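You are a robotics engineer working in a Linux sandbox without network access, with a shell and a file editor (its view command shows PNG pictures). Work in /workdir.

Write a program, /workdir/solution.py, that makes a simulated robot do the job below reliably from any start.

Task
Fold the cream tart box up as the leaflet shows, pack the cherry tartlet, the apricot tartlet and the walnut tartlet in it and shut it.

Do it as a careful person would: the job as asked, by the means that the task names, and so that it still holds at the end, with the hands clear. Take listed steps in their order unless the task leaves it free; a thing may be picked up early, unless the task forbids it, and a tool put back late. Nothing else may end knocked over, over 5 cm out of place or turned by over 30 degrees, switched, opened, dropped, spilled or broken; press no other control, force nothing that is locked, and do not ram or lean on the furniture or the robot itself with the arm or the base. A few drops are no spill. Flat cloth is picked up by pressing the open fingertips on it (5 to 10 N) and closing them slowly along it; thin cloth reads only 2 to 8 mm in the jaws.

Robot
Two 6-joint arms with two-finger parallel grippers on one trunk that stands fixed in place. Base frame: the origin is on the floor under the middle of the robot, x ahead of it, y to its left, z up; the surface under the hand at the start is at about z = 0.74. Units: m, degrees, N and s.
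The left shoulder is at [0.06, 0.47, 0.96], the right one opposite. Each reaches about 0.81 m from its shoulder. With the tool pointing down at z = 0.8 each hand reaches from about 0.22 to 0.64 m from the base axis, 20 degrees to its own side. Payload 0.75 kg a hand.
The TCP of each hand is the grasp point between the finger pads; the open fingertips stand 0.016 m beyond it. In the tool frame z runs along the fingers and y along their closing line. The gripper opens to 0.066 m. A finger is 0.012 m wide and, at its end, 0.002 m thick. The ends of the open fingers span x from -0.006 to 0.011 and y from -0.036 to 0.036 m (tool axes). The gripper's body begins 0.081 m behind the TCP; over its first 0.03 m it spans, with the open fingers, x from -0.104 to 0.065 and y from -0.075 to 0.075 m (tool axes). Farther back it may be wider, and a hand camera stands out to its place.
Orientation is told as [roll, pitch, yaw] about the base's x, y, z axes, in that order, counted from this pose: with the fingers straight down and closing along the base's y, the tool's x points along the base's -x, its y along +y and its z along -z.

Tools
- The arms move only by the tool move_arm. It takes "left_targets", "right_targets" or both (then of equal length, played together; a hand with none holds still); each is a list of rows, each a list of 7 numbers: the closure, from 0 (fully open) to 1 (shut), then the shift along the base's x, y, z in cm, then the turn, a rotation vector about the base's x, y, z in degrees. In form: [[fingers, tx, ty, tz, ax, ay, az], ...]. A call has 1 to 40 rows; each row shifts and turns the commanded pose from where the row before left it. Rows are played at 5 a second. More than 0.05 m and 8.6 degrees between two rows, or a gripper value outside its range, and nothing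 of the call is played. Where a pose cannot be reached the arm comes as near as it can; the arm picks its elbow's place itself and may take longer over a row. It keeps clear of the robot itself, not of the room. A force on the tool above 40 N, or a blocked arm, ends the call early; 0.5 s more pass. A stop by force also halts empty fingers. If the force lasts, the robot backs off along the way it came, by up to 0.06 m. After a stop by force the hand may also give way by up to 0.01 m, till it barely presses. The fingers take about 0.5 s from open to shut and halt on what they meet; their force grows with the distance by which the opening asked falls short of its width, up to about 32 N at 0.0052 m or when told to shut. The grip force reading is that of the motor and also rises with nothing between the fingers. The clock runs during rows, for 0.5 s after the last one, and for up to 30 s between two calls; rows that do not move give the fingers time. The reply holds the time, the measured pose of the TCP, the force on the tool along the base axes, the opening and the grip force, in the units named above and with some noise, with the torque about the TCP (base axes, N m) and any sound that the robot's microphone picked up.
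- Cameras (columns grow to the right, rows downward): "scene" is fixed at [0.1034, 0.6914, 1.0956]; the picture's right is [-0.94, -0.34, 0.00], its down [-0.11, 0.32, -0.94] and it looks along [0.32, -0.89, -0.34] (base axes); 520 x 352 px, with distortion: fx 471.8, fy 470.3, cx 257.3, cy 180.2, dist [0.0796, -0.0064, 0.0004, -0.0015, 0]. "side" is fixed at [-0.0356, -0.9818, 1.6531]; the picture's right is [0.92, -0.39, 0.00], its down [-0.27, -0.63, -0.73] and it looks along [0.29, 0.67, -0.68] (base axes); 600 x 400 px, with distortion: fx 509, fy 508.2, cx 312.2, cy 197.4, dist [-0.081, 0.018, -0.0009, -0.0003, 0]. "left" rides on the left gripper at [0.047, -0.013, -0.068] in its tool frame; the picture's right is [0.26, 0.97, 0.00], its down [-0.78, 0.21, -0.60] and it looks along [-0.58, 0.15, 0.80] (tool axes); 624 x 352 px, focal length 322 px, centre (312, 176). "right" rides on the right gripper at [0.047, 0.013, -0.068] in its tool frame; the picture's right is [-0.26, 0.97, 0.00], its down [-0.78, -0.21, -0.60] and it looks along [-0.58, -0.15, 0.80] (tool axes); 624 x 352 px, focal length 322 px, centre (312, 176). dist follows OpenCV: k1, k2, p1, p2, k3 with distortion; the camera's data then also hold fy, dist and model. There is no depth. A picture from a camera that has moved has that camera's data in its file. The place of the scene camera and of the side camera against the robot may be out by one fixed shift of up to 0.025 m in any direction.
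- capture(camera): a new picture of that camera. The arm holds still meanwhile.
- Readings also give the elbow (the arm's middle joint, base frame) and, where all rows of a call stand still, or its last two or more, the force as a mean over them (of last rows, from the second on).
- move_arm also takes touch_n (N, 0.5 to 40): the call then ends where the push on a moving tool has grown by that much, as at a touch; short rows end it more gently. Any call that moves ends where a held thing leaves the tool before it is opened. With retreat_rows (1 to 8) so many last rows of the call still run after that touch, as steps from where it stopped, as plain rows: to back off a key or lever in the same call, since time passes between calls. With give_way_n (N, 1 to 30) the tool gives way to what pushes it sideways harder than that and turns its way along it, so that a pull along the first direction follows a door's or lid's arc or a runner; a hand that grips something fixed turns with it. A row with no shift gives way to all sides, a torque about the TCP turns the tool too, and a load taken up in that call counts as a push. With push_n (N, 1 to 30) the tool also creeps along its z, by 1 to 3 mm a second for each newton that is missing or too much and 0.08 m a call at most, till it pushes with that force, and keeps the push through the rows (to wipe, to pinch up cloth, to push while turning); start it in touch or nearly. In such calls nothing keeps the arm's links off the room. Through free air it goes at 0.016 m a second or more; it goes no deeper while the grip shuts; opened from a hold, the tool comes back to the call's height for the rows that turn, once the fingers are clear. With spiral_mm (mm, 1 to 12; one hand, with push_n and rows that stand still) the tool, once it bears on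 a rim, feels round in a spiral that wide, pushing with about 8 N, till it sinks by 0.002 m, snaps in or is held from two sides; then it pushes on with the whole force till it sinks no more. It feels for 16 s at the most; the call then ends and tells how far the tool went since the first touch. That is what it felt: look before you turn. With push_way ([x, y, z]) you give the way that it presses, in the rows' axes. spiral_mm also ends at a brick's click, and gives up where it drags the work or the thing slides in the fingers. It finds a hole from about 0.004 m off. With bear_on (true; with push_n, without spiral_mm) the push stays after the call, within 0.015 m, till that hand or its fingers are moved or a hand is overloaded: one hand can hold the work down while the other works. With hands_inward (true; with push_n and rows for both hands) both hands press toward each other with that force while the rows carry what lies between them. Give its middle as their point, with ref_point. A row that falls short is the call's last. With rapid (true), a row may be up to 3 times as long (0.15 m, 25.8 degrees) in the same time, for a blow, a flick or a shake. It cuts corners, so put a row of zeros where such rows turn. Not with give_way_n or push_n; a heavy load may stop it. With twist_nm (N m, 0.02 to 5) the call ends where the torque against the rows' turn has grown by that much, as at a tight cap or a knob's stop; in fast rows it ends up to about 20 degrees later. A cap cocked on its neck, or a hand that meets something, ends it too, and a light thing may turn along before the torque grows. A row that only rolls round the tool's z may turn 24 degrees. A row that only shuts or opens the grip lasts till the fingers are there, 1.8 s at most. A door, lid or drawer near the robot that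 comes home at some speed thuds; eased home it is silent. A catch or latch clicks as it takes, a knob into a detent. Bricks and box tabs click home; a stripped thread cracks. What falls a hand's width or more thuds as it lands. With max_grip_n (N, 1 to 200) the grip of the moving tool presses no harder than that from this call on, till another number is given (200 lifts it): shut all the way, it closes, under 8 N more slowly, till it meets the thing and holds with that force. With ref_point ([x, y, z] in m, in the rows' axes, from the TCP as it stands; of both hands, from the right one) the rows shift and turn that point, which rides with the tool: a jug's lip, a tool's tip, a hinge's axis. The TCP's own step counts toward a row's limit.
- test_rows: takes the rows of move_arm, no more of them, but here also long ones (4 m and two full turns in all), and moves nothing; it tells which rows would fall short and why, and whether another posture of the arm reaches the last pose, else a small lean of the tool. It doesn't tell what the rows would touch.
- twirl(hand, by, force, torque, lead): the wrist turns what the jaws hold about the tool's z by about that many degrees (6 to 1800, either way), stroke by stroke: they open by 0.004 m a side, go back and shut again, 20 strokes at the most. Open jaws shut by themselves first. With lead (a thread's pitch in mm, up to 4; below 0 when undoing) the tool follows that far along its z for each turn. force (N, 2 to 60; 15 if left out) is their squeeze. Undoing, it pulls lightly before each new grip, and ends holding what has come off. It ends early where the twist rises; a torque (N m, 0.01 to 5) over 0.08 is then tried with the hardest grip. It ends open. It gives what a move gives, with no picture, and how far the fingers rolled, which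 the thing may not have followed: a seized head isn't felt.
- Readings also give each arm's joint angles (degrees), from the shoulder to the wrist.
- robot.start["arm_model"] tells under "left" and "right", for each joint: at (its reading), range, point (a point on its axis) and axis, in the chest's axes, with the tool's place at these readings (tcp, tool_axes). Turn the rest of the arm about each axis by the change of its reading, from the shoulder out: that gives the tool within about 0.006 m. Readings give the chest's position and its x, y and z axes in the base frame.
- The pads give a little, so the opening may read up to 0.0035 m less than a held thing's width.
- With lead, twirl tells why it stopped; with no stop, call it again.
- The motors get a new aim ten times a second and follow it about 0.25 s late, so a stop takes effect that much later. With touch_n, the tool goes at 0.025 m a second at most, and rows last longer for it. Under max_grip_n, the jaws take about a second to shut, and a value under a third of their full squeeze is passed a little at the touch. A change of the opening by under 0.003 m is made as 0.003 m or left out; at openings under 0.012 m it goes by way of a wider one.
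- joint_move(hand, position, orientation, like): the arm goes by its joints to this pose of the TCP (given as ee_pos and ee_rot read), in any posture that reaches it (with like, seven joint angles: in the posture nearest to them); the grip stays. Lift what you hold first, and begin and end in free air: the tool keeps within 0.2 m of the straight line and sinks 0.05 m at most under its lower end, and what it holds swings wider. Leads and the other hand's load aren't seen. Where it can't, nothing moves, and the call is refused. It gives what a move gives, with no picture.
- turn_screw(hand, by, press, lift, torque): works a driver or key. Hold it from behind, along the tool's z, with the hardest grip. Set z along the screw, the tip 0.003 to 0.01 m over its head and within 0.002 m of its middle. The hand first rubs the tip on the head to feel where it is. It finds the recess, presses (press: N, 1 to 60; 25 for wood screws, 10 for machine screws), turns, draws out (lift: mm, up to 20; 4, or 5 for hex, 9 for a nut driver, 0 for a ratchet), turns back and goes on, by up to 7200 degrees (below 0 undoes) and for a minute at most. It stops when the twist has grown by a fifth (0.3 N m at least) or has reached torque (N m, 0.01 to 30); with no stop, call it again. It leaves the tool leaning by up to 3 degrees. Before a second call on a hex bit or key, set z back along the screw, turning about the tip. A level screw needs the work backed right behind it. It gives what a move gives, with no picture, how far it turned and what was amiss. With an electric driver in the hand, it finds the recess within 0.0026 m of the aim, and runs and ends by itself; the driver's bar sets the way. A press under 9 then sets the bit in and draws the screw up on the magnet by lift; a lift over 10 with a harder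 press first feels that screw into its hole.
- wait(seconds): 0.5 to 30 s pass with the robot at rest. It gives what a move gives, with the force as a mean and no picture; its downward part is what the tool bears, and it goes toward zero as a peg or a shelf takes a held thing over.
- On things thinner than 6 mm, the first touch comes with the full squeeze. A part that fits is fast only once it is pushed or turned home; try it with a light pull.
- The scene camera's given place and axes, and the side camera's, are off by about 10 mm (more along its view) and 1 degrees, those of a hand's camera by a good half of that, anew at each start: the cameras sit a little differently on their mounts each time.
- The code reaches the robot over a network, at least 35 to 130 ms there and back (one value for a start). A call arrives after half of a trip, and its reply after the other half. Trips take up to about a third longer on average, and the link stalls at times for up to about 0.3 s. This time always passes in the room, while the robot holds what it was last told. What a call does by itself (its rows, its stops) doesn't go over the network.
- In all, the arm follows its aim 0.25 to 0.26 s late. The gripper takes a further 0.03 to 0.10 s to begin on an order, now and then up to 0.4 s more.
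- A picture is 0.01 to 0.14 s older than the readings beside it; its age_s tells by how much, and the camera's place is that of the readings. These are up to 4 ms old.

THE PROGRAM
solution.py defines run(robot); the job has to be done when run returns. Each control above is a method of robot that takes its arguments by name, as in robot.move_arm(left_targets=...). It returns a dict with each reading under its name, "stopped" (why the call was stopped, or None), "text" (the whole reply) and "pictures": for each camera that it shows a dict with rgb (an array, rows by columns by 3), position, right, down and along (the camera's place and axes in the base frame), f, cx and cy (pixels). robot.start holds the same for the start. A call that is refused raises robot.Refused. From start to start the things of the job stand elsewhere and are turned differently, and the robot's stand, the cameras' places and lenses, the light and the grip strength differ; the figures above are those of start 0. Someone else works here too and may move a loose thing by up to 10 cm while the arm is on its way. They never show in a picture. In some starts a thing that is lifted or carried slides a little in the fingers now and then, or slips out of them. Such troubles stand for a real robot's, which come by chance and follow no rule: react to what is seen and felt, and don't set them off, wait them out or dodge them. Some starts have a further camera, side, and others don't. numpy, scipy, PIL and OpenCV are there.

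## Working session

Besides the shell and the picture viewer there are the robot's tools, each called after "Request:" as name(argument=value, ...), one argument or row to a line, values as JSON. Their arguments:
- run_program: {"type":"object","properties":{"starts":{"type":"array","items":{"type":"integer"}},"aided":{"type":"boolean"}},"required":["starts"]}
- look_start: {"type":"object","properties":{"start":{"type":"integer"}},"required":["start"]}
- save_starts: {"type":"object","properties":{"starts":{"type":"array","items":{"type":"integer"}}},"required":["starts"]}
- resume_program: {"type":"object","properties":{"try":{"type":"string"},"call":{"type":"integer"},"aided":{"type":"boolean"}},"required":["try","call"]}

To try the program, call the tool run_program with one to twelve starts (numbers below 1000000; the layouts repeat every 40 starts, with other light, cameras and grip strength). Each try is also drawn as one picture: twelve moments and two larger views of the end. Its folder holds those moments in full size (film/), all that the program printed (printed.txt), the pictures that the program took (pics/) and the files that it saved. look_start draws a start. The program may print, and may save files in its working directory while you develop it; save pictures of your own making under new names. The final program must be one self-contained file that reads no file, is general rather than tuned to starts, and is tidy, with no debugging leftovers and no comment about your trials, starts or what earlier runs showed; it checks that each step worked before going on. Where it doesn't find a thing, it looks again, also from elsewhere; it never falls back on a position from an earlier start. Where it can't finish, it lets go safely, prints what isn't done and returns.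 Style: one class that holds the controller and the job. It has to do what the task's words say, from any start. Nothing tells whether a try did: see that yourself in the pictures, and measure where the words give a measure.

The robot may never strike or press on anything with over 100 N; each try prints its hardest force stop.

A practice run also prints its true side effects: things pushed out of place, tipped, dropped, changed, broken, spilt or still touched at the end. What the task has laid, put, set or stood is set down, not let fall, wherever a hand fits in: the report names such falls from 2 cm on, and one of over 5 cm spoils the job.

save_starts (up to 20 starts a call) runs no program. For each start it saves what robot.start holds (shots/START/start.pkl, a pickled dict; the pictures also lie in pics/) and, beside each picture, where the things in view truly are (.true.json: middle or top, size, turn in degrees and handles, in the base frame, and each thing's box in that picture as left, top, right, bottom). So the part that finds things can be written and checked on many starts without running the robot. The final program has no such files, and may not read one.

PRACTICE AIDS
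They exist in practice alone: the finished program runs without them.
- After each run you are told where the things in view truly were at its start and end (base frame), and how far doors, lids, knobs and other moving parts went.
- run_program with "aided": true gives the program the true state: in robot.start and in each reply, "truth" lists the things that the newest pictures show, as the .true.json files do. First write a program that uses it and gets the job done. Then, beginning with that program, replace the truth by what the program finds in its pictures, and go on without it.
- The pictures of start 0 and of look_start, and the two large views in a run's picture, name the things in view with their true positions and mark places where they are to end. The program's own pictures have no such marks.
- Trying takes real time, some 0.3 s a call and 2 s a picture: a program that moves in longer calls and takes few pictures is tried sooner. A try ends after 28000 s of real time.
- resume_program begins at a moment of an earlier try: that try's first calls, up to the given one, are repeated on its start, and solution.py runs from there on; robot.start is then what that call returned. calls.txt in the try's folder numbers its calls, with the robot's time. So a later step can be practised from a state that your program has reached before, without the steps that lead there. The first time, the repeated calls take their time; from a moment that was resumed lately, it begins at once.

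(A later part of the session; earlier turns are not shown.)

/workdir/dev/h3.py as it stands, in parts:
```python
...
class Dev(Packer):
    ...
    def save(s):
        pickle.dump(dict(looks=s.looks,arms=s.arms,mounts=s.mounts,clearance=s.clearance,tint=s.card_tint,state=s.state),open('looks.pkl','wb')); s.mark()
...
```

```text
truly, at the start (base frame, m): cream tart box middle [0.352, -0.115, 0.741], turned 166.0 degrees; cherry tartlet middle [0.428, 0.165, 0.754], turned -90.0 degrees; cream tart box inside top [0.352, -0.117, 0.743], turned 166.0 degrees; apricot tartlet middle [0.51, 0.161, 0.754], turned -50.0 degrees; walnut tartlet middle [0.592, 0.156, 0.754], turned -10.0 degrees; cream tart box back wall middle [0.324, -0.228, 0.741], turned to -0.0 degrees (shut 90.0, open 0.0); cream tart box right side middle [0.233, -0.085, 0.741], turned to 0.0 degrees (shut 90.0, open 0.0); cream tart box front wall middle [0.38, -0.002, 0.741], turned to -0.0 degrees (shut 90.0, open 0.0); cream tart box left side middle [0.471, -0.145, 0.741], turned to 0.0 degrees (shut 90.0, open 0.0); cream tart box right back ear middle [0.205, -0.198, 0.741], turned to 0.0 degrees (shut 90.0, open 0.0); cream tart box wall top middle [0.387, 0.026, 0.741], turned to -0.0 degrees (shut 90.0, open 0.0); cream tart box right front ear middle [0.262, 0.029, 0.741], turned to -0.0 degrees (shut 90.0, open 0.0); cream tart box left back ear middle [0.443, -0.257, 0.741], turned to 0.0 degrees (shut 90.0, open 0.0); cream tart box inner wall middle [0.394, 0.053, 0.741], turned to -0.0 degrees (shut 90.0, open 0.0); cream tart box left front ear middle [0.499, -0.03, 0.741], turned to -0.0 degrees (shut 90.0, open 0.0); cream tart box lid middle [0.297, -0.337, 0.741], turned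 to 0.0 degrees (shut 90.0, open 0.0)
truly, at the end (base frame, m): cream tart box middle [0.34, -0.052, 0.741], turned -178.0 degrees; cherry tartlet middle [0.377, -0.065, 0.752], turned -59.0 degrees; cream tart box inside top [0.34, -0.053, 0.743], turned -178.0 degrees; apricot tartlet middle [0.299, -0.072, 0.752], turned -80.0 degrees; walnut tartlet middle [0.335, -0.016, 0.752], turned -41.0 degrees; cream tart box right back ear middle [0.274, -0.142, 0.767], turned to 90.8 degrees (shut 90.0, open 0.0); cream tart box back wall middle [0.344, -0.144, 0.767], turned to 88.4 degrees (shut 90.0, open 0.0); cream tart box left back ear middle [0.413, -0.136, 0.767], turned to 90.8 degrees (shut 90.0, open 0.0); cream tart box lid middle [0.34, -0.058, 0.788], turned to 93.8 degrees (shut 90.0, open 0.0); cream tart box wall top middle [0.337, 0.037, 0.792], turned to 80.3 degrees (shut 90.0, open 0.0); cream tart box right lid wing middle [0.247, -0.059, 0.769], turned to 87.9 degrees (shut 90.0, open 0.0); cream tart box right side middle [0.242, -0.055, 0.767], turned to 89.6 degrees (shut 90.0, open 0.0); cream tart box front wall middle [0.336, 0.04, 0.767], turned to 89.5 degrees (shut 90.0, open 0.0); cream tart box right front ear middle [0.268, 0.034, 0.767], turned to 89.6 degrees (shut 90.0, open 0.0); cream tart box inner wall middle [0.337, 0.033, 0.768], turned to 98.8 degrees (shut 90.0, open 0.0); cream tart box lid flap middle [0.337, 0.029, 0.764], turned to 86.1 degrees (shut 90.0, open 0.0)
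truly, parts that move: cream tart box back wall turns from 90 (shut) to 0 (open) degrees: -0 at the start, -0.8 to 90.5 on the way, 88.4 at the end; cream tart box right side turns from 90 (shut) to 0 (open) degrees: 0 at the start, 0 to 134.8 on the way, 89.6 at the end; cream tart box front wall turns from 90 (shut) to 0 (open) degrees: -0 at the start, -2 to 90.5 on the way, 89.5 at the end; cream tart box left side turns from 90 (shut) to 0 (open) degrees: 0 at the start, 0 to 135.3 on the way, 89.6 at the end; cream tart box right back ear turns from 90 (shut) to 0 (open) degrees: 0 at the start, -0.9 to 146.8 on the way, 90.8 at the end; cream tart box wall top turns from 90 (shut) to 0 (open) degrees: -0 at the start, -0.1 to 97.6 on the way, 80.3 at the end; cream tart box right front ear turns from 90 (shut) to 0 (open) degrees: -0 at the start, -2.9 to 146.3 on the way, 89.6 at the end; cream tart box left back ear turns from 90 (shut) to 0 (open) degrees: 0 at the start, -2.2 to 146.8 on the way, 90.8 at the end
The box is folded, packed and shut.

start 280: the program ran to its end; ended at 902 s after 376 calls; force stops 0; side effects: none; picture: runs/113_start280/film.png
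truly, at the start (base frame, m): cream tart box middle [0.328, -0.128, 0.741], turned 154.0 degrees; cherry tartlet middle [0.473, 0.152, 0.754], turned 62.0 degrees; cream tart box inside top [0.327, -0.129, 0.743], turned 154.0 degrees; apricot tartlet middle [0.402, 0.194, 0.754], turned 102.0 degrees; walnut tartlet middle [0.332, 0.237, 0.754], turned 142.0 degrees; black baking tray middle [0.402, 0.194, 0.746], turned 62.0 degrees; cream tart box inner wall middle [0.403, 0.028, 0.741], turned to -0.0 degrees (shut 90.0, open 0.0); cream tart box right side middle [0.217, -0.074, 0.741], turned to 0.0 degrees (shut 90.0, open 0.0); cream tart box wall top middle [0.391, 0.003, 0.741], turned to -0.0 degrees (shut 90.0, open 0.0); cream tart box right front ear middle [0.269, 0.031, 0.741], turned to -0.0 degrees (shut 90.0, open 0.0); cream tart box front wall middle [0.379, -0.023, 0.741], turned to -0.0 degrees (shut 90.0, open 0.0); cream tart box right back ear middle [0.167, -0.179, 0.741], turned to 0.0 degrees (shut 90.0, open 0.0); cream tart box back wall middle [0.277, -0.233, 0.741], turned to -0.0 degrees (shut 90.0, open 0.0); cream tart box left side middle [0.438, -0.181, 0.741], turned to 0.0 degrees (shut 90.0, open 0.0); cream tart box left front ear middle [0.489, -0.075, 0.741], turned to -0.0 degrees (shut 90.0, open 0.0); cream tart box left back ear middle [0.387, -0.286, 0.741], turned to 0.0 degrees (shut 90.0, open 0.0)
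truly, at the end (base frame, m): cream tart box middle [0.339, -0.05, 0.741], turned -179.0 degrees; cherry tartlet middle [0.334, -0.013, 0.752], turned 39.0 degrees; cream tart box inside top [0.339, -0.052, 0.743], turned -179.0 degrees; apricot tartlet middle [0.296, -0.073, 0.752], turned 126.0 degrees; walnut tartlet middle [0.375, -0.066, 0.752], turned 174.0 degrees; cream tart box back wall middle [0.341, -0.143, 0.767], turned to 88.6 degrees (shut 90.0, open 0.0); cream tart box right back ear middle [0.271, -0.139, 0.767], turned to 91.0 degrees (shut 90.0, open 0.0); black baking tray middle [0.402, 0.195, 0.746], turned 62.0 degrees; cream tart box left back ear middle [0.41, -0.137, 0.767], turned to 91.0 degrees (shut 90.0, open 0.0); cream tart box lid middle [0.339, -0.057, 0.788], turned to 93.6 degrees (shut 90.0, open 0.0); cream tart box wall top middle [0.337, 0.038, 0.792], turned to 82.9 degrees (shut 90.0, open 0.0); cream tart box right lid wing middle [0.245, -0.056, 0.769], turned to 87.9 degrees (shut 90.0, open 0.0); cream tart box right side middle [0.241, -0.052, 0.767], turned to 89.6 degrees (shut 90.0, open 0.0); cream tart box front wall middle [0.337, 0.041, 0.767], turned to 89.5 degrees (shut 90.0, open 0.0); cream tart box right front ear middle [0.269, 0.037, 0.767], turned to 89.6 degrees (shut 90.0, open 0.0); cream tart box inner wall middle [0.337, 0.034, 0.768], turned to 96.2 degrees (shut 90.0, open 0.0)
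truly, parts that move: cream tart box inner wall turns from 90 (shut) to 0 (open) degrees: -0 at the start, -0 to 109.4 on the way, 96.2 at the end; cream tart box right side turns from 90 (shut) to 0 (open) degrees: 0 at the start, 0 to 135.9 on the way, 89.6 at the end; cream tart box wall top turns from 90 (shut) to 0 (open) degrees: -0 at the start, -0.1 to 101.7 on the way, 82.9 at the end; cream tart box right front ear turns from 90 (shut) to 0 (open) degrees: -0 at the start, -2.9 to 146.7 on the way, 89.6 at the end; cream tart box front wall turns from 90 (shut) to 0 (open) degrees: -0 at the start, -1.7 to 90.5 on the way, 89.5 at the end; cream tart box right back ear turns from 90 (shut) to 0 (open) degrees: 0 at the start, -2.2 to 146.2 on the way, 91 at the end; cream tart box back wall turns from 90 (shut) to 0 (open) degrees: -0 at the start, -0.4 to 90.5 on the way, 88.6 at the end; cream tart box left side turns from 90 (shut) to 0 (open) degrees: 0 at the start, 0 to 135.2 on the way, 89.6 at the end
The box is folded, packed and shut.
```

```bash
cd /workdir && sed -n 1,420p solution.py
```

```text
"""Fold the cream tart box as its leaflet shows, pack the three tartlets in it and shut it.

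The hand cameras keep one estimate up to date: where the box lies, how far each crease is bent, and how far
each arm's readings are out. Every fold is planned from that estimate, overbent because card springs back,
and looked at again before the next one begins.
"""
import re
from contextlib import suppress
from types import SimpleNamespace

import cv2
import numpy as np
from scipy.spatial.transform import Rotation

LEFT, RIGHT = HANDS = ('left', 'right')
X, Y, Z = np.eye(3)
MM = 0.001
TABLE = 0.740
CARD = 0.003
SET = 0.59                               # the share of a held bend that the card keeps
STARTED, EAR_IN = 12, 78                 # degrees at which a side can be gripped, and an ear is in
DOUBLED = 0.0095                         # the jaws shut to less than this on the rolled front wall
ROLLED, SPRUNG = (90, 81, 98), (50, 60, 28)    # its three creases when it is rolled, and when it springs open again
PINCH_AT = {'far': -114, 'near': 112}    # mm along a side where it is started off the table
BEND_AT = {'far': -50, 'near': 20}       # and where it is gripped to be bent
SPOTS = (36, -18, 3), (-44, -22, 3), (-4, 37, 3)    # for the tartlets, mm from the middle of the base
TRIES = 8

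JOINTS = [0, 1, 3, 4, 5, 6]              # the third joint reading is a fixed dummy
OPEN = 0.066
TIP = np.array([0.0045, 0.0, 0.016])     # midway between the fingertips, tool axes
HAND = 0.216                             # from the wrist to the fingertips
STRETCHED, REACH = 0.606, 0.58           # from the shoulder to the wrist: at most, and with ease
TRUNK = 0.205                            # the box's walls keep beyond this x
KEEP_OUT = (0.755, 0.785, 0.84), (0.28, 0.25, 0.215)    # and at these heights the TCP keeps beyond these x

# How far a joint trails its command: friction (rad), and the parts that grow with the
# gravity torque of one kilogram at the hand (rad per N m); then its stiffness (N m per rad).
FRICTION = np.radians([0.275, 0.06, 0.55, 0.14, 0.177, 0.366])
LOAD_FRICTION = np.radians([0, 0.149, 0, 0, 0, 0])
SAG = np.radians([0, 0.276, 0.139, 0.8, 0.175, 0])
STIFFNESS = np.array([65.0, 265.0, 227.0, 25.0, 45.0, 10.0])

# The estimate: the box's x, y and yaw; 14 crease angles; for each arm six joint errors, a shift of its base
# and one of its tool; and the shift and turn by which the camera is out in one picture alone.
BOX, CREASES, JITTER = slice(0, 3), slice(3, 17), slice(41, 47)
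ARM = {LEFT: slice(17, 29), RIGHT: slice(29, 41)}
ARM_SPREAD = np.array([0.015, 0.008, 0.008, 0.05, 0.035, 0.04] + [0.004] * 3 + [0.001] * 3)
ARM_DRIFT = np.array([0.0002] * 3 + [0.0008] * 3 + [0.0003] * 3 + [0.0] * 3)
JITTER_SPREAD = np.array([0.0006] * 3 + [0.003] * 3)
SURE = 2.9                               # a crease known less well than by so many degrees is searched for

CELL = 0.002                             # the table as a grid
GRID = np.dstack(np.meshgrid(np.arange(0.1, 0.8, CELL), np.arange(-0.7, 0.6, CELL), indexing='ij'))


def unit(vector):
    vector = np.asarray(vector, float)
    return vector / np.maximum(np.linalg.norm(vector, axis=-1, keepdims=True), 1e-12)


def polar(radius, degrees):
    return radius * np.array([np.cos(np.radians(degrees)), np.sin(np.radians(degrees))])


def from_vector(vector):
    return Rotation.from_rotvec(vector).as_matrix()


def to_vector(matrix):
    return Rotation.from_matrix(matrix).as_rotvec()


def turn(axis, degrees):
    return from_vector(np.radians(degrees) * unit(axis))


def tool_axes(roll_pitch_yaw):
    """The tool's axes (columns) for an orientation as the robot tells it."""
    return Rotation.from_euler('xyz', roll_pitch_yaw, degrees=True).as_matrix() @ np.diag([-1.0, 1.0, -1.0])


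def hand_axes(back, facing):
    """Tool axes, given the way from the fingertips to the wrist and the side that the hand camera sees."""
    z = -unit(back)
    x = -unit(facing - z * (z @ facing))
    return np.column_stack([x, np.cross(z, x), z])


def pose(tip, axes, gap=None, force=(0, 0, 0), rows=1):
    """A pose of the fingertips, with the opening to ask for, the force to exert and the fewest rows to take."""
    return SimpleNamespace(tip=np.array(tip, float), axes=axes, gap=gap, force=np.array(force, float), rows=rows)


def shifted(start, shift=0.0, rows=1, force=(0, 0, 0), gap=None):
    return pose(start.tip + shift, start.axes, start.gap if gap is None else gap, force, rows)


def lattice(*ranges):
    """All combinations of the values, one to a row."""
    return np.stack(np.meshgrid(*ranges, indexing='ij'), -1).reshape(-1, len(ranges))


def either_way(reach, step):
    return step * np.arange(-round(reach / step), round(reach / step) + 1)


def project(camera, points):
    local = (points - camera.place) @ camera.axes
    return camera.centre + camera.focal * local[..., :2] / np.maximum(local[..., 2:], 1e-3)


def sample(image, pixels):
    """The image's values at a table of pixels, with NaN outside it."""
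    return cv2.remap(image, np.clip(pixels, -9, 9999).astype(np.float32), None, cv2.INTER_LINEAR, borderValue=np.nan)


def make_panels():
    """The blank in mm: u points away from the robot, v toward the front wall.

    Each panel has its parent, a point of its crease, its way outward from there, and its convex outline."""
    def mirrored(*half):
        return [*half, *[(-u, v) for u, v in half[::-1]]]

    def sided(sign, *outline):
        return [(sign * u, v) for u, v in outline[::sign]]

    panels = {
        'base': (None, (0, 0), (0, 0), mirrored((97.5, -91.6), (97.5, 91.6))),
        'front wall': ('base', (0, 91.6), (0, 1), mirrored((97.7, 91.6), (97.7, 141.6))),
        'wall top': ('front wall', (0, 141.6), (0, 1), mirrored((94.2, 141.6), (94.0, 148.5))),
        'inner wall': ('wall top', (0, 148.5), (0, 1), mirrored((94.0, 148.5), (92.2, 194.9))),
        'back wall': ('base', (0, -91.6), (0, -1), mirrored((97.5, -141.6), (97.5, -91.6))),
        'lid': ('back wall', (0, -141.6), (0, -1), mirrored((93.3, -314), (93.3, -141.6))),
        'flap': ('lid', (0, -314), (0, -1), mirrored((77, -356.7), (88, -314)))}
    for side, sign in (('far', 1), ('near', -1)):
        panels[side + ' side'] = ('base', (sign * 97.5, 0), (sign, 0), sided(
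            sign, (97.5, -88.4), (147.9, -88.4), (147.9, 88.4), (97.5, 88.4)))
        panels[side + ' front ear'] = (side + ' side', (sign * 97.5, 88.2), (0, 1), sided(
            sign, (99.8, 88.2), (146, 88.2), (146, 128.5), (136, 147), (99.8, 147)))
        panels[side + ' back ear'] = (side + ' side', (sign * 97.5, -88.2), (0, -1), sided(
            sign, (100, -145.9), (135.5, -145.9), (146, -126.5), (146, -88.2), (100, -88.2)))
        panels[side + ' wing'] = ('lid', (sign * 93, -141.6), (sign, 0), sided(
            sign, (93, -307.8), (135, -291.5), (135, -193), (122.6, -170.6), (111.5, -157.5), (101, -149.7),
            (93, -148)))
    return {name: SimpleNamespace(parent=parent, crease=np.array([*crease, 1.5]) * MM, out=np.array([*out, 0.0]),
                                  outline=np.array(outline) * MM, number=number, index=2 + number)
            for number, (name, (parent, crease, out, outline)) in enumerate(panels.items())}


def make_slabs():
    """The blank as convex slabs (panels, tabs and slots) for casting rays, and points along the slabs' edges."""
    shapes = [(panel.number, panel.outline, True) for panel in PANELS.values()]
    corners = np.array([(1, -1), (1, 1), (-1, 1), (-1, -1)])
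    for sign in (1, -1):
        shapes.append((PANELS['inner wall'].number, ((sign * 54.5, 196.4) + corners * (17, 1.5)) * MM, True))
        shapes.append((PANELS['base'].number, ((sign * 53.2, 84.65) + corners * (17.7, 1.95)) * MM, False))
    planes, points = [], []
    for owner, outline, card in shapes:
        top = CARD if card else 1.02 * CARD
        sides = [(*Z, top, card), (*-Z, 0, card)]
        for start, end in zip(outline, np.roll(outline, -1, 0)):
            along, length = unit(end - start), np.linalg.norm(end - start)
            out = np.array([along[1], -along[0]])
            joined = any(cv2.pointPolygonTest(np.float32(other / MM), tuple((start + end) / 2 / MM + out), True) > 0
                         for _, other, _ in shapes)
            sides.append((*out, 0, out @ start, card and joined))
            count = int(length / 0.007)
            points += [(*(start + (k + 0.5) / count * (end - start)), z, *along, 0, owner, joined and card)
                       for k in range(count) for z in (0, top)]
        planes.append(sides + sides[:1] * (9 - len(sides)))
    planes, points = np.array(planes), np.array(points)
    return (SimpleNamespace(owner=[shape[0] for shape in shapes], normal=planes[..., :3], offset=planes[..., 3],
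                            card=planes[..., 4] > 0),
            SimpleNamespace(point=points[:, :3], along=points[:, 3:6], owner=points[:, 6].astype(int),
                            crease=points[:, 7] > 0))


def make_chains():
    """For each panel, the panels whose creases move it."""
    chains = np.eye(len(PANELS), dtype=bool)
    for panel in PANELS.values():
        if panel.parent:
            chains[panel.number] |= chains[PANELS[panel.parent].number]
    return chains


def make_finger_edges():
    """Points on the outline of the open fingers as their camera sees it, and the outline's way there (tool axes)."""
    points, ways = [], []
    for sign in (-1, 1):
        corners = np.array([(15.3, 48.7, -14), (9.1, 36, 16), (9.1, 33, 16), (-0.4, 33, 16.1), (-13.1, 36.5, -18.9)])
        corners = corners * (MM, sign * MM, MM)
        for start, count in ((0, 16), (2, 8), (3, 16)):
            way = corners[start + 1] - corners[start]
            points += [corners[start] + share * way for share in np.linspace(1 / count, 1 - 1 / count, count)]
            ways += [sign * unit(way)] * count
    return SimpleNamespace(point=np.array(points), along=np.array(ways))


PANELS = make_panels()
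SLABS, EDGES = make_slabs()
CHAINS = make_chains()
FINGER_EDGES = make_finger_edges()


class Packer:
    """Controller and job."""

    def __init__(self, robot):
        self.robot, self.last = robot, robot.start
        self.state, spread = np.zeros(JITTER.stop), np.zeros(JITTER.stop)
        spread[CREASES], spread[ARM[LEFT]], spread[ARM[RIGHT]] = 0.002, ARM_SPREAD, ARM_SPREAD
        self.doubt = np.diag(spread ** 2)
        self.arms, self.mounts, self.card_tint = {}, {}, {}
        self.brightest = {hand: robot.start['pictures'][hand]['rgb'] for hand in HANDS}
        self.view = self.clearance = self.table_edge = None
        self.heard, self.packed, self.worked = '', [], set()
        self.cramped = self.retrying = False
        for hand in HANDS:
            self.make_arm(hand)

    # ------------------------------------------------------------------ arms

    def make_arm(self, hand):
        model = self.robot.start['arm_model'][hand]
        chest = np.array(self.last['chest position'])
        arm = SimpleNamespace(
            at=np.radians(model['at'])[JOINTS], limits=np.radians(model['range'])[JOINTS],
            points=np.array(model['point'])[JOINTS] + chest, axes=unit(np.array(model['axis'])[JOINTS]),
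            tcp=np.array(model['tcp']) + chest, tool=from_vector(to_vector(np.array(model['tool_axes']).T)),
            closure=0.0, aim=None, going=np.zeros(6))
        arm.cross = np.cross(np.eye(3)[None], arm.axes[:, None])
        self.arms[hand] = arm
        self.anchor(hand)

    def forward(self, hand, q):
        """TCP, tool axes, Jacobian and joint places at these joint angles."""
        arm = self.arms[hand]
        angle = (q - arm.at)[:, None, None]
        steps = np.eye(3) + np.sin(angle) * arm.cross + (1 - np.cos(angle)) * arm.cross @ arm.cross
        rotation, shift = np.eye(3), np.zeros(3)
        places, axes = np.zeros((6, 3)), np.zeros((6, 3))
        for j in range(6):
            places[j], axes[j] = rotation @ arm.points[j] + shift, rotation @ arm.axes[j]
            rotation = rotation @ steps[j]
            shift = places[j] - rotation @ arm.points[j]
        tcp = rotation @ arm.tcp + shift
        return tcp, rotation @ arm.tool, np.vstack([np.cross(axes, tcp - places).T, axes.T]), places

    def inverse(self, hand, tcp, axes, q):
        """Joint angles near q for a pose, or None."""
        limits = self.arms[hand].limits
        weight = np.array([1, 1, 1, 0.2, 0.2, 0.2])
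        for _ in range(30):
            at, at_axes, jacobian, _ = self.forward(hand, q)
            error = np.r_[tcp - at, to_vector(axes @ at_axes.T)] * weight
            if np.linalg.norm(error) < 2e-5:
                return q
            jacobian = jacobian * weight[:, None]
            step = np.linalg.solve(jacobian.T @ jacobian + 1e-6 * np.eye(6), jacobian.T @ error)
            q = np.clip(q + step * min(1.0, 0.5 / np.abs(step).max()), limits[:, 0] + 0.05, limits[:, 1] - 0.05)
        return None

    def read_pose(self, hand):
        return np.array(self.last[hand + '_ee_pos']), tool_axes(self.last[hand + '_ee_rot'])

    def joints(self, hand):
        return np.radians(self.last[hand + '_joint angles'])[JOINTS]

    def gap(self, hand):
        return self.last[hand + '_finger_gap']

    def true_pose(self, hand, q=None, errors=None):
        """Where the fingertips truly are at these joint readings, and the tool's axes."""
        errors = self.state[ARM[hand]] if errors is None else errors
        tcp, axes, _, _ = self.forward(hand, (self.joints(hand) if q is None else q) + errors[:6])
        return tcp + errors[6:9] + axes @ (errors[9:12] + TIP), axes

    def joints_for(self, hand, tip, axes, q):
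        """The joint readings that truly put the fingertips at a pose, or None."""
        errors = self.state[ARM[hand]]
        q = self.inverse(hand, tip - errors[6:9] - axes @ (errors[9:12] + TIP), axes, q + errors[:6])
        return None if q is None else q - errors[:6]

    def lead(self, hand, q, going, force=None):
        """How far the joints must be commanded beyond q, going in these directions and exerting this force."""
        tcp, axes, jacobian, places = self.forward(hand, q)
        gravity = 9.81 * np.cross(jacobian[3:].T, tcp - 0.12 * axes[:, 2] - places)[:, 2]
        lead = SAG * gravity + (FRICTION + LOAD_FRICTION * np.abs(gravity)) * going
        if force is not None:
            lead = lead + jacobian.T @ np.r_[force, np.cross(axes @ TIP, force)] / STIFFNESS
        return lead

    def anchor(self, hand):
        """Take the commanded pose to be the one that holds the arm where it is."""
        arm, q = self.arms[hand], self.joints(hand)
        arm.command = self.forward(hand, q + self.lead(hand, q, 0))[:2]
        arm.doubt = np.diag([0.004] * 3 + [0.006] * 3) ** 2

    def learn_command(self, hand, moved):
        """After a move through free air, the joints that moved tell where the command really lies."""
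        arm, q = self.arms[hand], self.joints(hand)
        tcp, axes, jacobian, _ = self.forward(hand, q + self.lead(hand, q, arm.going))
        to_joints = np.linalg.pinv(jacobian, 1e-3)[moved]
        surprise = to_joints @ np.r_[tcp - arm.command[0], to_vector(axes @ arm.command[1].T)]
        arm.doubt = arm.doubt + np.diag([0.0005] * 3 + [0.0008] * 3) ** 2
        noise = to_joints @ np.diag([0.0006] * 3 + [0.002] * 3) ** 2 @ to_joints.T + 0.0012 ** 2 * np.eye(len(surprise))
        gain = arm.doubt @ to_joints.T @ np.linalg.inv(to_joints @ arm.doubt @ to_joints.T + noise)
        fix = gain @ surprise
        arm.doubt = arm.doubt - gain @ to_joints @ arm.doubt
        arm.command = arm.command[0] + fix[:3], from_vector(fix[3:]) @ arm.command[1]

    def call(self, name, **arguments):
        reply = getattr(self.robot, name)(**arguments)
        if 'clock' in reply:
            self.last = reply
        self.heard += reply.get('heard') or ''
        return reply

    def plan(self, hand, way, step):
        """The commanded poses, row by row, for a way of poses, with the lead that the soft joints need."""
        arm = self.arms[hand]
        q = self.joints(hand)
        before = self.here(hand)
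        closure, going = arm.closure, arm.going.copy()
        commands, travel, trailing = [], np.zeros(6), np.zeros(6)
        for goal in way:
            swing = to_vector(goal.axes @ before.axes.T)
            count = max(goal.rows, int(np.ceil(max(np.linalg.norm(goal.tip - before.tip) / step,
                                                   np.linalg.norm(swing) / min(4 * step, 0.11)))))
            closure = closure if goal.gap is None else float(np.clip(1 - goal.gap / OPEN, 0, 1))
            for share in np.arange(1, count + 1) / count:
                q_next = self.joints_for(hand, before.tip + share * (goal.tip - before.tip),
                                         from_vector(share * swing) @ before.axes, q)
                if q_next is None:
                    raise RuntimeError('the %s arm cannot reach there' % hand)
                change = q_next - q
                moving = np.abs(change) > np.radians(0.03)
                travel = np.where(moving & (change * going <= 0), -trailing, travel) + np.abs(change)
                trailing = 0.5 * trailing + np.abs(change)
                going = np.where(moving, np.sign(change), going)
                q = q_next
                force = before.force + share * (goal.force - before.force)
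                commands.append((*self.forward(hand, q + self.lead(hand, q, going, force))[:2], closure))
            before = goal
        return SimpleNamespace(commands=commands, going=going, aim=before, moved=travel > np.radians(0.5))

    def send(self, queue, options):
        """Play as much of a queue of commands (for each row, a command for each hand) as one call takes.

        Returns the reply and how many of the commands were played."""
        rows, done = {hand: [] for hand in queue[0]}, []
        for number, commands in enumerate(queue):
            steps = {hand: np.r_[100 * (tcp - self.arms[hand].command[0]),
                                 np.degrees(to_vector(axes @ self.arms[hand].command[1].T))]
                     for hand, (tcp, axes, _) in commands.items()}
            parts = 1 + int(max(max(np.linalg.norm(step[:3]) / 4.9, np.linalg.norm(step[3:]) / 8.5)
                                for step in steps.values()))
            if len(done) + parts > 40:
                break
            done += [number] * parts
            for hand, (tcp, axes, closure) in commands.items():
                rows[hand] += [[closure, *(steps[hand] / parts).tolist()]] * parts
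                self.arms[hand].command, self.arms[hand].closure = (tcp, axes), closure
        reply = self.call('move_arm', **{hand + '_targets': rows[hand] for hand in rows}, **options)
        row = re.search(r'row (\d+)', reply['stopped'] or '')
        return reply, done[min(int(row[1]), len(done)) - 1] if row else done[-1] + 1

    def move(self, ways, step=0.03, hold=0, free=False, **options):
        """Play a way for one hand or for both. `free`: it ends in free air."""
        plans = {hand: self.plan(hand, way, step) for hand, way in ways.items()}
        length = max(len(plan.commands) for plan in plans.values()) + hold
        queue = [{hand: plan.commands[min(row, len(plan.commands) - 1)] for hand, plan in plans.items()}
                 for row in range(length)]
        resting = [hand for hand in HANDS if hand not in plans]
        harmless = ['left the tool'] + ['(%s hand)' % hand for hand in resting]
        while queue:
            reply, played = self.send(queue, options)
            queue, stop = queue[played:], reply['stopped']
            if stop:
                self.recover(resting)
            if 'out of reach' in reply['text'] or (stop and not any(words in stop for words in harmless)):
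                for hand in plans:
                    self.arms[hand].aim = None
                    if not stop:
                        self.anchor(hand)
                raise RuntimeError(stop or 'an arm fell short')
        for hand, plan in plans.items():
            self.arms[hand].going, self.arms[hand].aim = plan.going, plan.aim
            if np.linalg.norm(self.true_pose(hand)[0] - plan.aim.tip) > 0.025:
                raise RuntimeError('the %s hand is held up' % hand)
            if free and plan.moved.any():
                self.learn_command(hand, plan.moved)

    def recover(self, resting):
        """A stop sets both hands' commands to where the hands are. Give the resting ones theirs back."""
        wanted = {hand: (*self.arms[hand].command, self.arms[hand].closure) for hand in resting}
        for hand in HANDS:
            self.anchor(hand)
        if wanted and self.send([wanted] * 2, {})[0]['stopped']:
            self.recover([])

    def settle(self, hand, within=0.0012):
        """Trim the hand onto its aim, in free air."""
        aim = self.arms[hand].aim
        for _ in range(3):
            if aim is None or np.linalg.norm(self.true_pose(hand)[0] - aim.tip) < within:
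                break
            self.move({hand: [pose(aim.tip, aim.axes, rows=1)]}, hold=1, free=True)

    # ------------------------------------------------------------------ the box's shape

    def frames(self, state=None):
        """For each panel, the rotation and the shift that carry it from the flat blank to where it is."""
        state = self.state if state is None else state
        axes = np.cross([panel.out for panel in PANELS.values()], Z)
        axes[0] = Z
        rotations = from_vector(axes * state[2:CREASES.stop, None])
        shifts = np.tile([*state[:2], TABLE], (len(PANELS), 1))
```

```bash
cd /workdir && python3 - <<'E'
import glob
from PIL import Image,ImageDraw
w,h=400,250
M=Image.new('RGB',(w*5,h*4))
for i,s in enumerate(range(271,281)):
    f=sorted(glob.glob('runs/113_start%d/film/*.png'%s))[-1]
    g=sorted(glob.glob('runs/113_start%d/pics/*.png'%s))[-1]
    for k,p in enumerate((f,g)):
        im=Image.open(p).convert('RGB').resize((w,h)); ImageDraw.Draw(im).text((4,4),str(s),fill=(255,0,0)); M.paste(im,(i%5*w,(i//5*2+k)*h))
M.save('/tmp/ends.png')
E
cmp solution.py runs/113_start280/solution.py && cmp solution.py runs/112_start261/solution.py && echo same; grep -n "open(\|truth\|imwrite\|\.save\|pickle\|np.load" solution.py; grep -n "print(" solution.py; grep -n "^class \|^def run" solution.py; cat runs/11[23]_start*/printed.txt | sort | uniq -c
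```

```text
same
1611:                print('While trying to %s: %s.' % (what, trouble))
1649:            print('The box is folded, packed and shut.')
1651:            print('Stopped: %s. Not done: %s.' % (trouble, '; '.join(step[0] for step in steps)))
207:class Packer:
1655:def run(robot):
     20 The box is folded, packed and shut.
      2 While trying to raise the far side: the ear slipped from the fingertips.
      1 While trying to raise the near side: the near side is caught aslant in the jaws.
      1 While trying to roll the inner wall over: the box is not as it was.
```

View /tmp/ends.png

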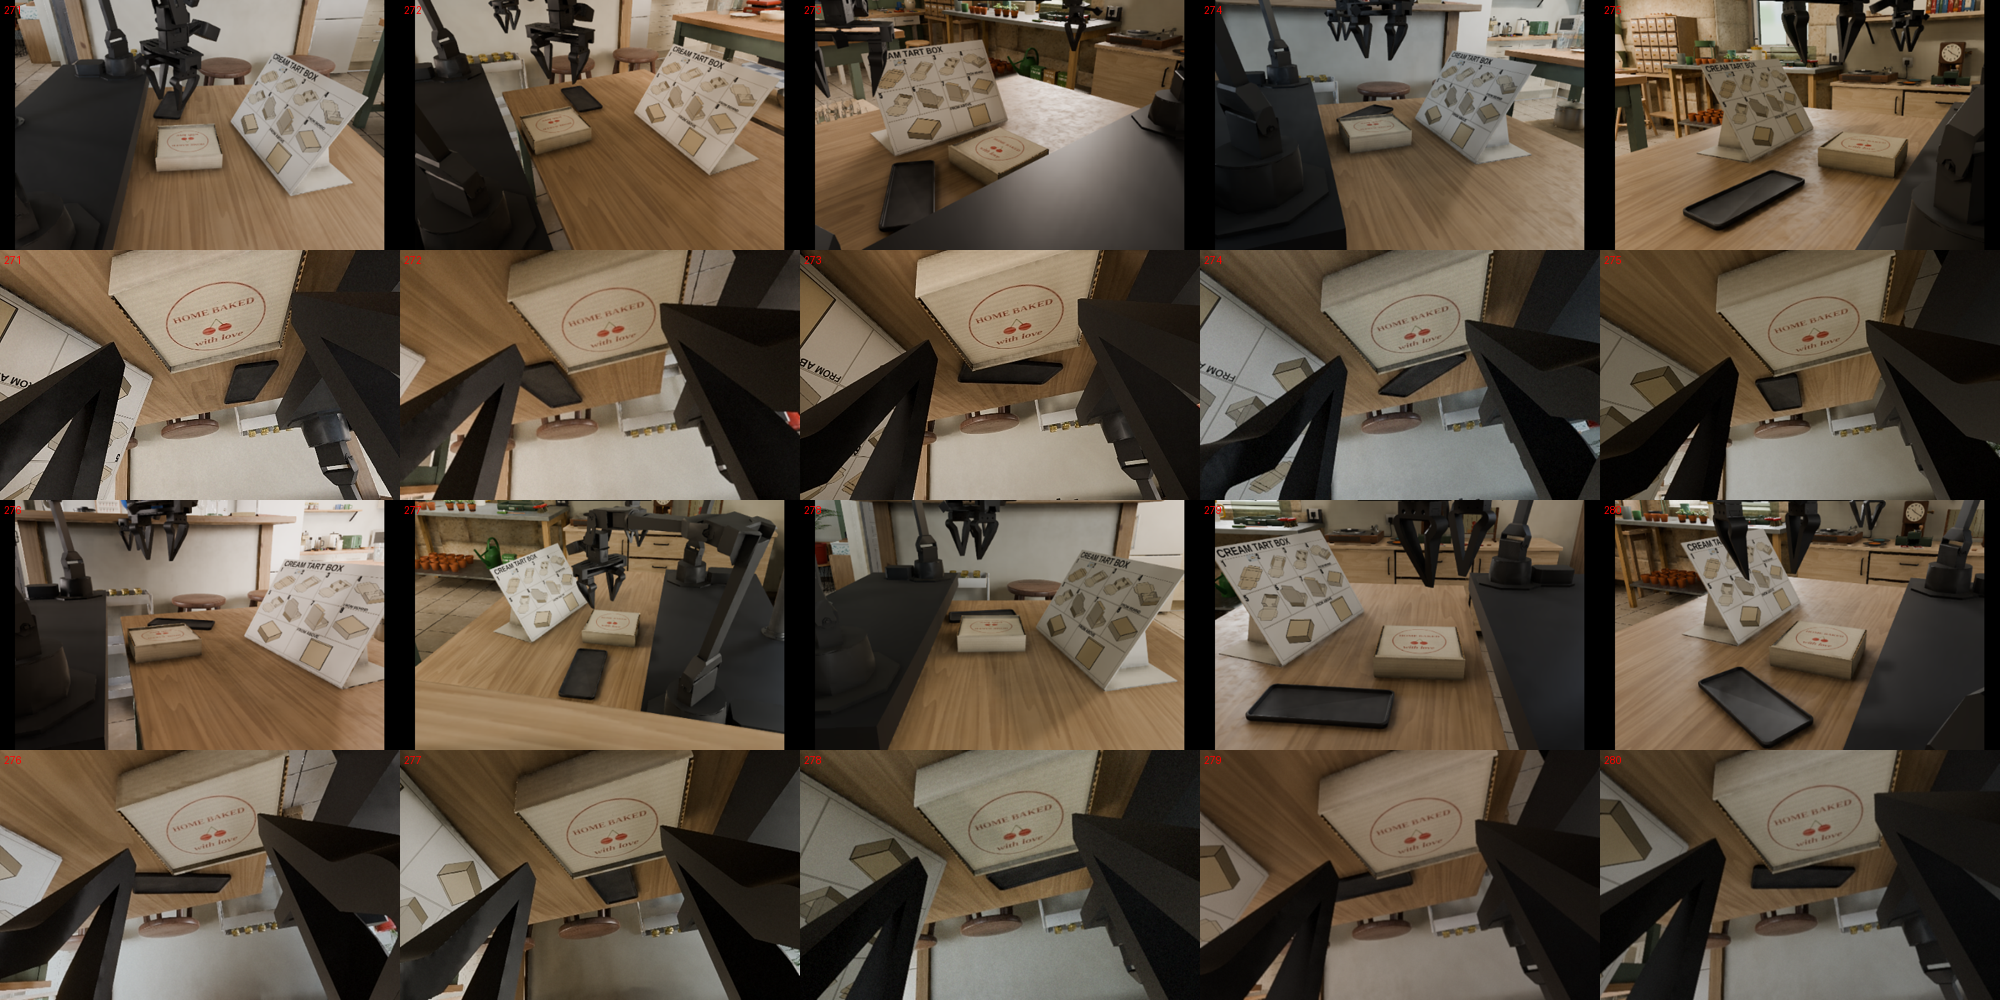

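```bash
cd /workdir && sed -n 1330,1656p solution.py
```

```text
            raise RuntimeError('the inner wall does not come home')
        self.expect_wall(*ROLLED, 2.5)
        ahead = self.box_axes()[:, 1]
        self.state[:2] += ahead[:2] * ((self.true_pose(LEFT)[0] - self.on_front_wall().tip) @ ahead)
        self.go(LEFT, self.at_front((-3.4, 8), 0, 30), self.at_front((-3.4, 70), 0, 30), free=True)
        self.touched()

    def has_sprung(self):
        """Look whether the rolled wall has sprung open again."""
        def fit(angles, spread):
            self.expect_wall(*angles, spread)
            return self.match(self.view).score

        self.park(LEFT)
        self.survey(RIGHT, v=70)
        return fit(SPRUNG, 12) > fit(ROLLED, 2.5) + 10

    def press_tabs(self):
        """Press on the doubled wall till its tabs click into their slots; if they do not, squeeze it again."""
        def on_top(along=0):
            axes = self.box_axes()
            return pose(self.box_point(along, 86, 54), hand_axes(axes @ np.r_[0, polar(1, 84)], -axes[:, 1]), OPEN)

        if self.retrying and self.has_sprung():
            self.expect_wall(*SPRUNG, 12)
            self.survey(RIGHT, 'front wall', v=70)
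            self.roll_front_wall()
            return
        self.bring_box(self.front_station(3), 0.03)
        self.park(RIGHT)
        for along in (0, 40, -40):
            goal = self.aim(LEFT, lambda: on_top(along), 0.06 * Z + 0.03 * Y)
            self.come_down(LEFT, goal, 0.008)
            for press in (8, 18, 28):
                self.go(LEFT, shifted(goal, 0, 3, -press * Z), hold=1)
            self.lift_off(LEFT)
            if self.is_locked():
                return
        self.hold_down(RIGHT, 0, -32, 30, 20)
        self.take_front_wall()
        self.lock_wall()
        self.lift_off(RIGHT, 0.1)

    def is_locked(self):
        return self.heard.count('click') > 1

    # ------------------------------------------------------------------ the job: the lid

    def on_front_wall(self):
        return self.at_front((-3.4, 24), 0, gap=40)

    def take_front_wall(self):
        goal = self.aim(LEFT, self.on_front_wall, 0.055 * Z, 0.1)
        self.go(LEFT, shifted(goal, 0.04 * Z), goal, hold=1, free=True)
        self.grip_card(LEFT, goal, 200)

    def behind_lid(self, place, lean=-45, width=66, force=(0, 0), rows=3):
        return self.astride(self.crease('back wall', 0, X), place, lean, width, 1, None, force, rows)

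    def lid_station(self):
        flat = self.state.copy()
        self.state[[PANELS['back wall'].index, PANELS['lid'].index]] = np.radians([42, 12])
        work = [(LEFT, self.at_front((0, 24), 0, 40)), (RIGHT, self.on_flap(108, 0))]
        work += [(LEFT, self.on_tartlet(self.box_point(*spot), 28, 0)) for spot in SPOTS]
        work += [(RIGHT, self.on_wing(name, angle)) for name in ('far wing', 'near wing') for angle in (0, 75, 150)]
        place = self.station((0.335, -0.07, 0), work)
        self.state = flat
        return place

    def raise_lid(self):
        """Tilt the box by its front wall, slip a finger under the lid and bend the back wall up with it."""
        self.take_front_wall()
        self.carry_box(LEFT, self.lid_station())
        self.go(RIGHT, self.aim(RIGHT, lambda: self.behind_lid((285, 20)), 0.07 * Z), free=True)
        held, crease = self.here(LEFT), self.crease('front wall', 0, X)
        tilt = turn(crease.along, -17)
        tilted = pose(crease.point + tilt @ (held.tip - crease.point) + 0.002 * Z, tilt @ held.axes, rows=5)
        self.go(LEFT, tilted, hold=2)
        self.go(RIGHT, self.behind_lid((238, 16)), hold=1)
        self.move({LEFT: [shifted(held, rows=8, force=-3 * Z)], RIGHT: [self.behind_lid((238, 20), rows=8)]})
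        self.let_go(LEFT)
        self.expect('back wall', max(self.angle('back wall'), 4), 2)
        self.hold_down(LEFT, 0, 30, 25)
        self.expect('back wall', 42, 17)
        self.expect('lid', 12, 6)
        self.go(RIGHT, *[self.behind_lid(polar(236, slope) + polar(2, slope - 90),
                                         np.interp(slope, [30, 90], [-45, -25]),
                                         np.interp(slope, [30, 70], [66, 30]), polar(1, slope + 90))
                         for slope in (15, 30, 50, 70, 85, 100, 108, 116)])
        self.pause(8)
        self.go(RIGHT, self.behind_lid(polar(240, 93), -25, 30), self.behind_lid(polar(240, 70), -35, 30),
                self.behind_lid(polar(240, 50), -40), self.behind_lid(polar(240, 40)), self.behind_lid(polar(290, 40)))
        for name in ('flap', 'far wing', 'near wing'):
            self.expect(name, self.angle(name), 2.5)
        self.survey(RIGHT, 'back wall', 'lid', v=-130)

    def on_wing(self, name, angle):
        crease = self.crease(name, 135, -Y)
        way = crease.plane @ polar(1, angle)
        axes = hand_axes(crease.along + 0.4 * way, way if 'far' in name else -way)
        return pose(crease.point + 0.027 * way, axes, 0.045)

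    def on_flap(self, angle, start):
        """The jaws on the flap, bent from `start` to this angle, with the lid drawn down to give the wrist room."""
        hinge = self.crease('back wall', 0, X)
        goal = self.astride(self.crease('flap', 0, X), polar(20, angle), angle - 90, gap=45)
        lower = turn(hinge.along, np.interp(angle - start, [0, 60], [0, self.lid_slope() - 36]))
        return pose(hinge.point + lower @ (goal.tip - hinge.point), lower @ goal.axes, goal.gap)

    def lid_slope(self):
        return self.angle('back wall') + self.angle('lid')

    def bring_back(self):
        """After trouble, bring the open box back to where its lid is worked on."""
        if self.retrying and self.lid_slope() < 90:
            self.bring_box(self.lid_station(), 0.04)
            self.park(RIGHT)

    def fold_on_lid(self, name):
        self.bring_back()
        if self.retrying and self.lid_slope() < 42:
            self.raise_lid()
        if self.here(LEFT).force[2] > -5:
            self.hold_down(LEFT, 0, 30, 25, height=0.1)
        start, wall = self.angle(name), self.angle('back wall')
        if name == 'flap':
            self.roll_in(name, lambda angle: self.on_flap(angle, start), 108)
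            wall = 38 - self.angle('lid')
        else:
            self.roll_in(name, lambda angle: self.on_wing(name, angle), 151)
            self.expect('flap', self.angle('flap') - 3, 4)
        self.expect('back wall', wall, 5)
        self.expect('lid', self.angle('lid'), 2.8)
        self.survey(RIGHT, name, v=-130)
        if name == 'flap':
            self.lift_off(LEFT, 0.08)
            self.park(RIGHT)

    # ------------------------------------------------------------------ the job: packing and shutting

    def in_box(self, point):
        return np.all(np.abs((point - self.box_point()) @ self.box_axes())[:2] < 0.09)

    def lean_to_reach(self, point):
        """The lean toward its shoulder that the left hand needs at a point on the table."""
        distance = np.linalg.norm((point - self.arms[LEFT].points[1])[:2])
        return np.degrees(np.arcsin(np.clip((distance - REACH + 0.01) / HAND, 0.3, 0.65)))

    def on_tartlet(self, foot, lean=0, gap=OPEN):
        """The left jaws on a tartlet that stands at this point, leaning by so much or as much as reach requires."""
        back = (self.arms[LEFT].points[1] - foot) * (1, 1, 0)
        if np.linalg.norm(back) < 0.48:
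            back = Y if self.in_box(foot) else np.r_[polar(1, np.interp(foot[0], (0.23, 0.31), (25, 90))), 0]
        back = unit(back)
        up, aside = polar(1, max(lean, self.lean_to_reach(foot)))
        return pose(foot + 0.005 * Z, hand_axes(aside * back + up * Z, -back), gap)

    def find_tartlet(self):
        """Bring the left hand over a tartlet that is not yet in the box, and return the tartlet's middle."""
        for x, y in ((0.42, 0.2), (0.3, 0.24), (0.56, 0.2), (0.42, 0.02), (0.42, 0.36)):
            self.look_at(LEFT, np.array([x, y, TABLE]), X, 0.32, reach=0)
            for middle in sorted(self.tartlets_in_view(), key=self.lean_to_reach, reverse=True):
                for _ in range(3 * (not self.in_box(middle))):
                    goal = self.on_tartlet(middle)
                    self.travel(LEFT, shifted(goal, 0.065 * Z + 0.03 * goal.axes[:, 0]), 0.07)
                    self.look(LEFT)
                    near = sorted(self.tartlets_in_view(), key=lambda point: np.linalg.norm(point - middle))
                    if not near or self.in_box(near[0]):
                        break
                    if np.linalg.norm(near[0] - middle) < 0.012:
                        return near[0]
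                    middle = near[0]
        raise RuntimeError('no tartlet is to be seen outside the box')

    def count_tartlets(self):
        self.survey(LEFT, v=10)
        self.packed = [middle for middle in self.tartlets_in_view() if self.in_box(middle)]

    def carry_tartlet(self, foot, lean):
        self.travel(LEFT, shifted(self.on_tartlet(foot, lean, 0), 0.072 * Z), 0.08)
        if not self.holds_tartlet():
            raise RuntimeError('the tartlet is not in the hand')

    def holds_tartlet(self):
        return self.arms[LEFT].closure > 0.9 and self.gap(LEFT) > 0.03

    def set_down(self, foot, lean):
        goal = self.on_tartlet(foot, lean, 0)
        self.come_down(LEFT, goal)
        self.go(LEFT, shifted(goal, rows=3), hold=1)
        self.go(LEFT, shifted(goal, gap=0.06), hold=2)
        self.go(LEFT, shifted(goal, 0.08 * Z, 3, gap=0.06), free=True, max_grip_n=200)

    def pack_tartlet(self):
        """Lift a tartlet lightly by its case and set it on a free spot in the box; in trouble, put it back."""
        self.bring_back()
        spot = max(SPOTS, key=lambda spot: min(
            [0.05] + [np.linalg.norm(self.box_point(*spot) - middle) for middle in self.packed]))
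        middle = self.find_tartlet()
        lean = max(self.lean_to_reach(middle), self.lean_to_reach(self.box_point(*spot)))
        goal = self.on_tartlet(middle, lean)
        self.come_down(LEFT, goal, 0.025)
        self.go(LEFT, shifted(goal, rows=3), hold=1)
        self.go(LEFT, shifted(goal, gap=0), hold=7, max_grip_n=5)
        try:
            self.carry_tartlet(self.box_point(*spot), lean)
            if not self.look(LEFT):
                raise RuntimeError('the box is not as it was')
            self.set_down(self.box_point(*spot), lean)
        finally:
            if self.holds_tartlet():
                self.carry_tartlet(middle, lean)
                self.set_down(middle, lean)
        self.count_tartlets()

    def shut_lid(self):
        """Push the lid over against one hand, tuck the flap in against the other, and press the lid home."""
        def across(place, lean, gap, force=(0, 0)):
            crease = self.crease('back wall', 0, X)
            axes = hand_axes(crease.plane @ polar(1, 90 + lean), crease.out)
            return pose(crease.point + crease.plane @ place * MM, axes, gap, crease.plane @ force, 4)

        def pushing(wall, lid, clear=0, push=1.5, up=135):
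            outward, lean = polar(1, wall + lid - 90), np.clip(wall + lid - 105, -62, -50) if up > 0 else -38
            return across(polar(50, wall) + polar(up, wall + lid) + (4 + clear) * outward, lean, 0.05, -push * outward)

        def on_lid(length, slope):
            return np.array([-183.2, 50]) + polar(length, slope)

        def tucking(slope, flap, down, push=0, clear=0):
            corner = on_lid(172.4, slope)
            low = corner + polar(down, slope - flap) + polar(2, slope - flap + 90)
            lean = slope - np.degrees(np.arcsin((2.5 + (corner - low) @ polar(1, slope + 90)) / 42))
            force = polar(push, slope - flap - 90) + (0, -2 * (push > 0))
            return self.at_front(low + (0.3 * clear, clear), lean, 42, 1, force=force, rows=5)

        self.bring_back()
        self.go(LEFT, self.aim(LEFT, lambda: self.at_front((25, 60), -45), 0.03 * Z, 0.1),
                self.at_front((12, 42), -45), hold=1, free=True, max_grip_n=200)
        self.go(LEFT, self.at_front((3.5, 42), -45), hold=1)
        wall, lid = self.angle('back wall'), self.angle('lid')
        self.travel(RIGHT, pushing(wall, lid, 25, 0, 215), self.headroom())
        self.expect('back wall', 65, 12)
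        self.expect('lid', 55, 16)
        self.go(RIGHT, pushing(wall, lid, 25, 0, 140), hold=1)
        stages = (40, 13), (55, 15), (72, 20), (88, 27), (90, 38), (90, 48), (90, 58)
        way = [pushing(*bends) for bends in stages if sum(bends) > wall + lid]
        if lid > 30:    # the wings would catch on the ears unless the back wall is stood up first
            way = [pushing(wall, lid, 25, 0, 0), pushing(wall, 0, 12, 0, -8), pushing((wall + 90) / 2, 0, up=-8),
                   pushing(90, 0, up=-8), pushing(90, lid / 2, up=1), pushing(90, min(lid, 60), up=20)]
        self.go(RIGHT, *way, pushing(90, 66))
        self.go(LEFT, self.at_front((50, 70), -45), self.at_front((45, 130), -35, 42), tucking(24, 62, 32, clear=12),
                hold=1, free=True)
        self.go(LEFT, tucking(23, 62, 32), hold=1)
        self.go(RIGHT, across((-90, 125), -50, OPEN), across((25, 80), -35, OPEN), across((12, 28), -35, OPEN),
                hold=1, free=True)
        self.go(RIGHT, across((4, 28), -35, OPEN), hold=1)
        self.expect('flap', 70, 10)
        for values in ((20, 80, 30, 1), (18, 95, 28, 2), (16, 103, 27, 2.5), (12, 101, 23, 2.5), (8, 97, 17, 3)):
            self.go(LEFT, tucking(*values))
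        for slope, width, press in ((7, 42, 3), (5, 66, 4), (2, 66, 6), (0, 66, 7)):
            place = on_lid(138, slope) + polar(2.5, slope + 90)
            self.go(LEFT, self.at_front(place, -8, width, -1, force=(0, -press), rows=4))
        self.pause(8)
        self.lift_off(LEFT, 0.1)
        self.go(RIGHT, across((40, 60), -35, OPEN), free=True)
        for name in ('back wall', 'lid', 'flap', 'far wing', 'near wing', 'far back ear', 'near back ear'):
            self.expect(name, 90, 1.5)
        self.park(LEFT)
        if not self.look_at(RIGHT, self.box_point(0, 30, 50), Y, 0.09, 0.3) or self.view.fit.share < 0.75:
            raise RuntimeError('the box does not look shut')

    def persist(self, what, done, attempt, *arguments):
        """Try a step till it is seen to be done."""
        for number in range(TRIES):
            if done():
                return
            self.retrying, self.worked = number > 0, set()
            try:
                attempt(*arguments)
            except (RuntimeError, self.robot.Refused) as trouble:
                print('While trying to %s: %s.' % (what, trouble))
                self.withdraw()
                self.loosen()
                self.survey(RIGHT, *self.worked)
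                self.packed = [middle for middle in self.tartlets_in_view() if self.in_box(middle)]
                self.park(RIGHT)
        if not done():
            raise RuntimeError('could not ' + what)

    def steps(self):
        """The steps in their order: what each is, how it is seen to be done, and how it is tried."""
        def bent(degrees, *names, join=min):
            return lambda: join(map(self.angle, names)) > degrees

        for side in ('far', 'near'):
            yield 'raise the %s side' % side, bent(70, side + ' side'), self.fold_side, side
        for side in ('far', 'near'):
            ears = side + ' front ear', side + ' back ear'
            yield 'turn the %s ears in' % side, bent(EAR_IN, *ears), self.fold_ears, side
        yield 'raise the front wall', bent(20, 'front wall'), self.start_front_wall
        yield 'crease the wall top', bent(35, 'wall top', 'inner wall', join=sum), self.crease_wall_top
        yield 'roll the inner wall over', bent(75, 'front wall', 'inner wall'), self.roll_front_wall
        yield 'lock the tabs', self.is_locked, self.press_tabs
        yield 'raise the lid', bent(30, 'back wall'), self.raise_lid
        for name, degrees in (('far wing', 82), ('near wing', 82), ('flap', 50)):
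            yield 'fold the %s in' % name, bent(degrees, name), self.fold_on_lid, name
        for count in (1, 2, 3):
            yield 'pack tartlet %d' % count, lambda count=count: len(self.packed) >= count, self.pack_tartlet
        yield 'shut the lid', bent(174, 'back wall', 'lid', join=sum), self.shut_lid

    def work(self):
        """Do the job. Where that fails, let go and say what is left to do."""
        steps = list(self.steps())
        try:
            self.get_bearings()
            while steps:
                self.persist(*steps[0])
                steps.pop(0)
            print('The box is folded, packed and shut.')
        except (RuntimeError, self.robot.Refused) as trouble:
            print('Stopped: %s. Not done: %s.' % (trouble, '; '.join(step[0] for step in steps)))
        self.withdraw()


def run(robot):
    Packer(robot).work()
```

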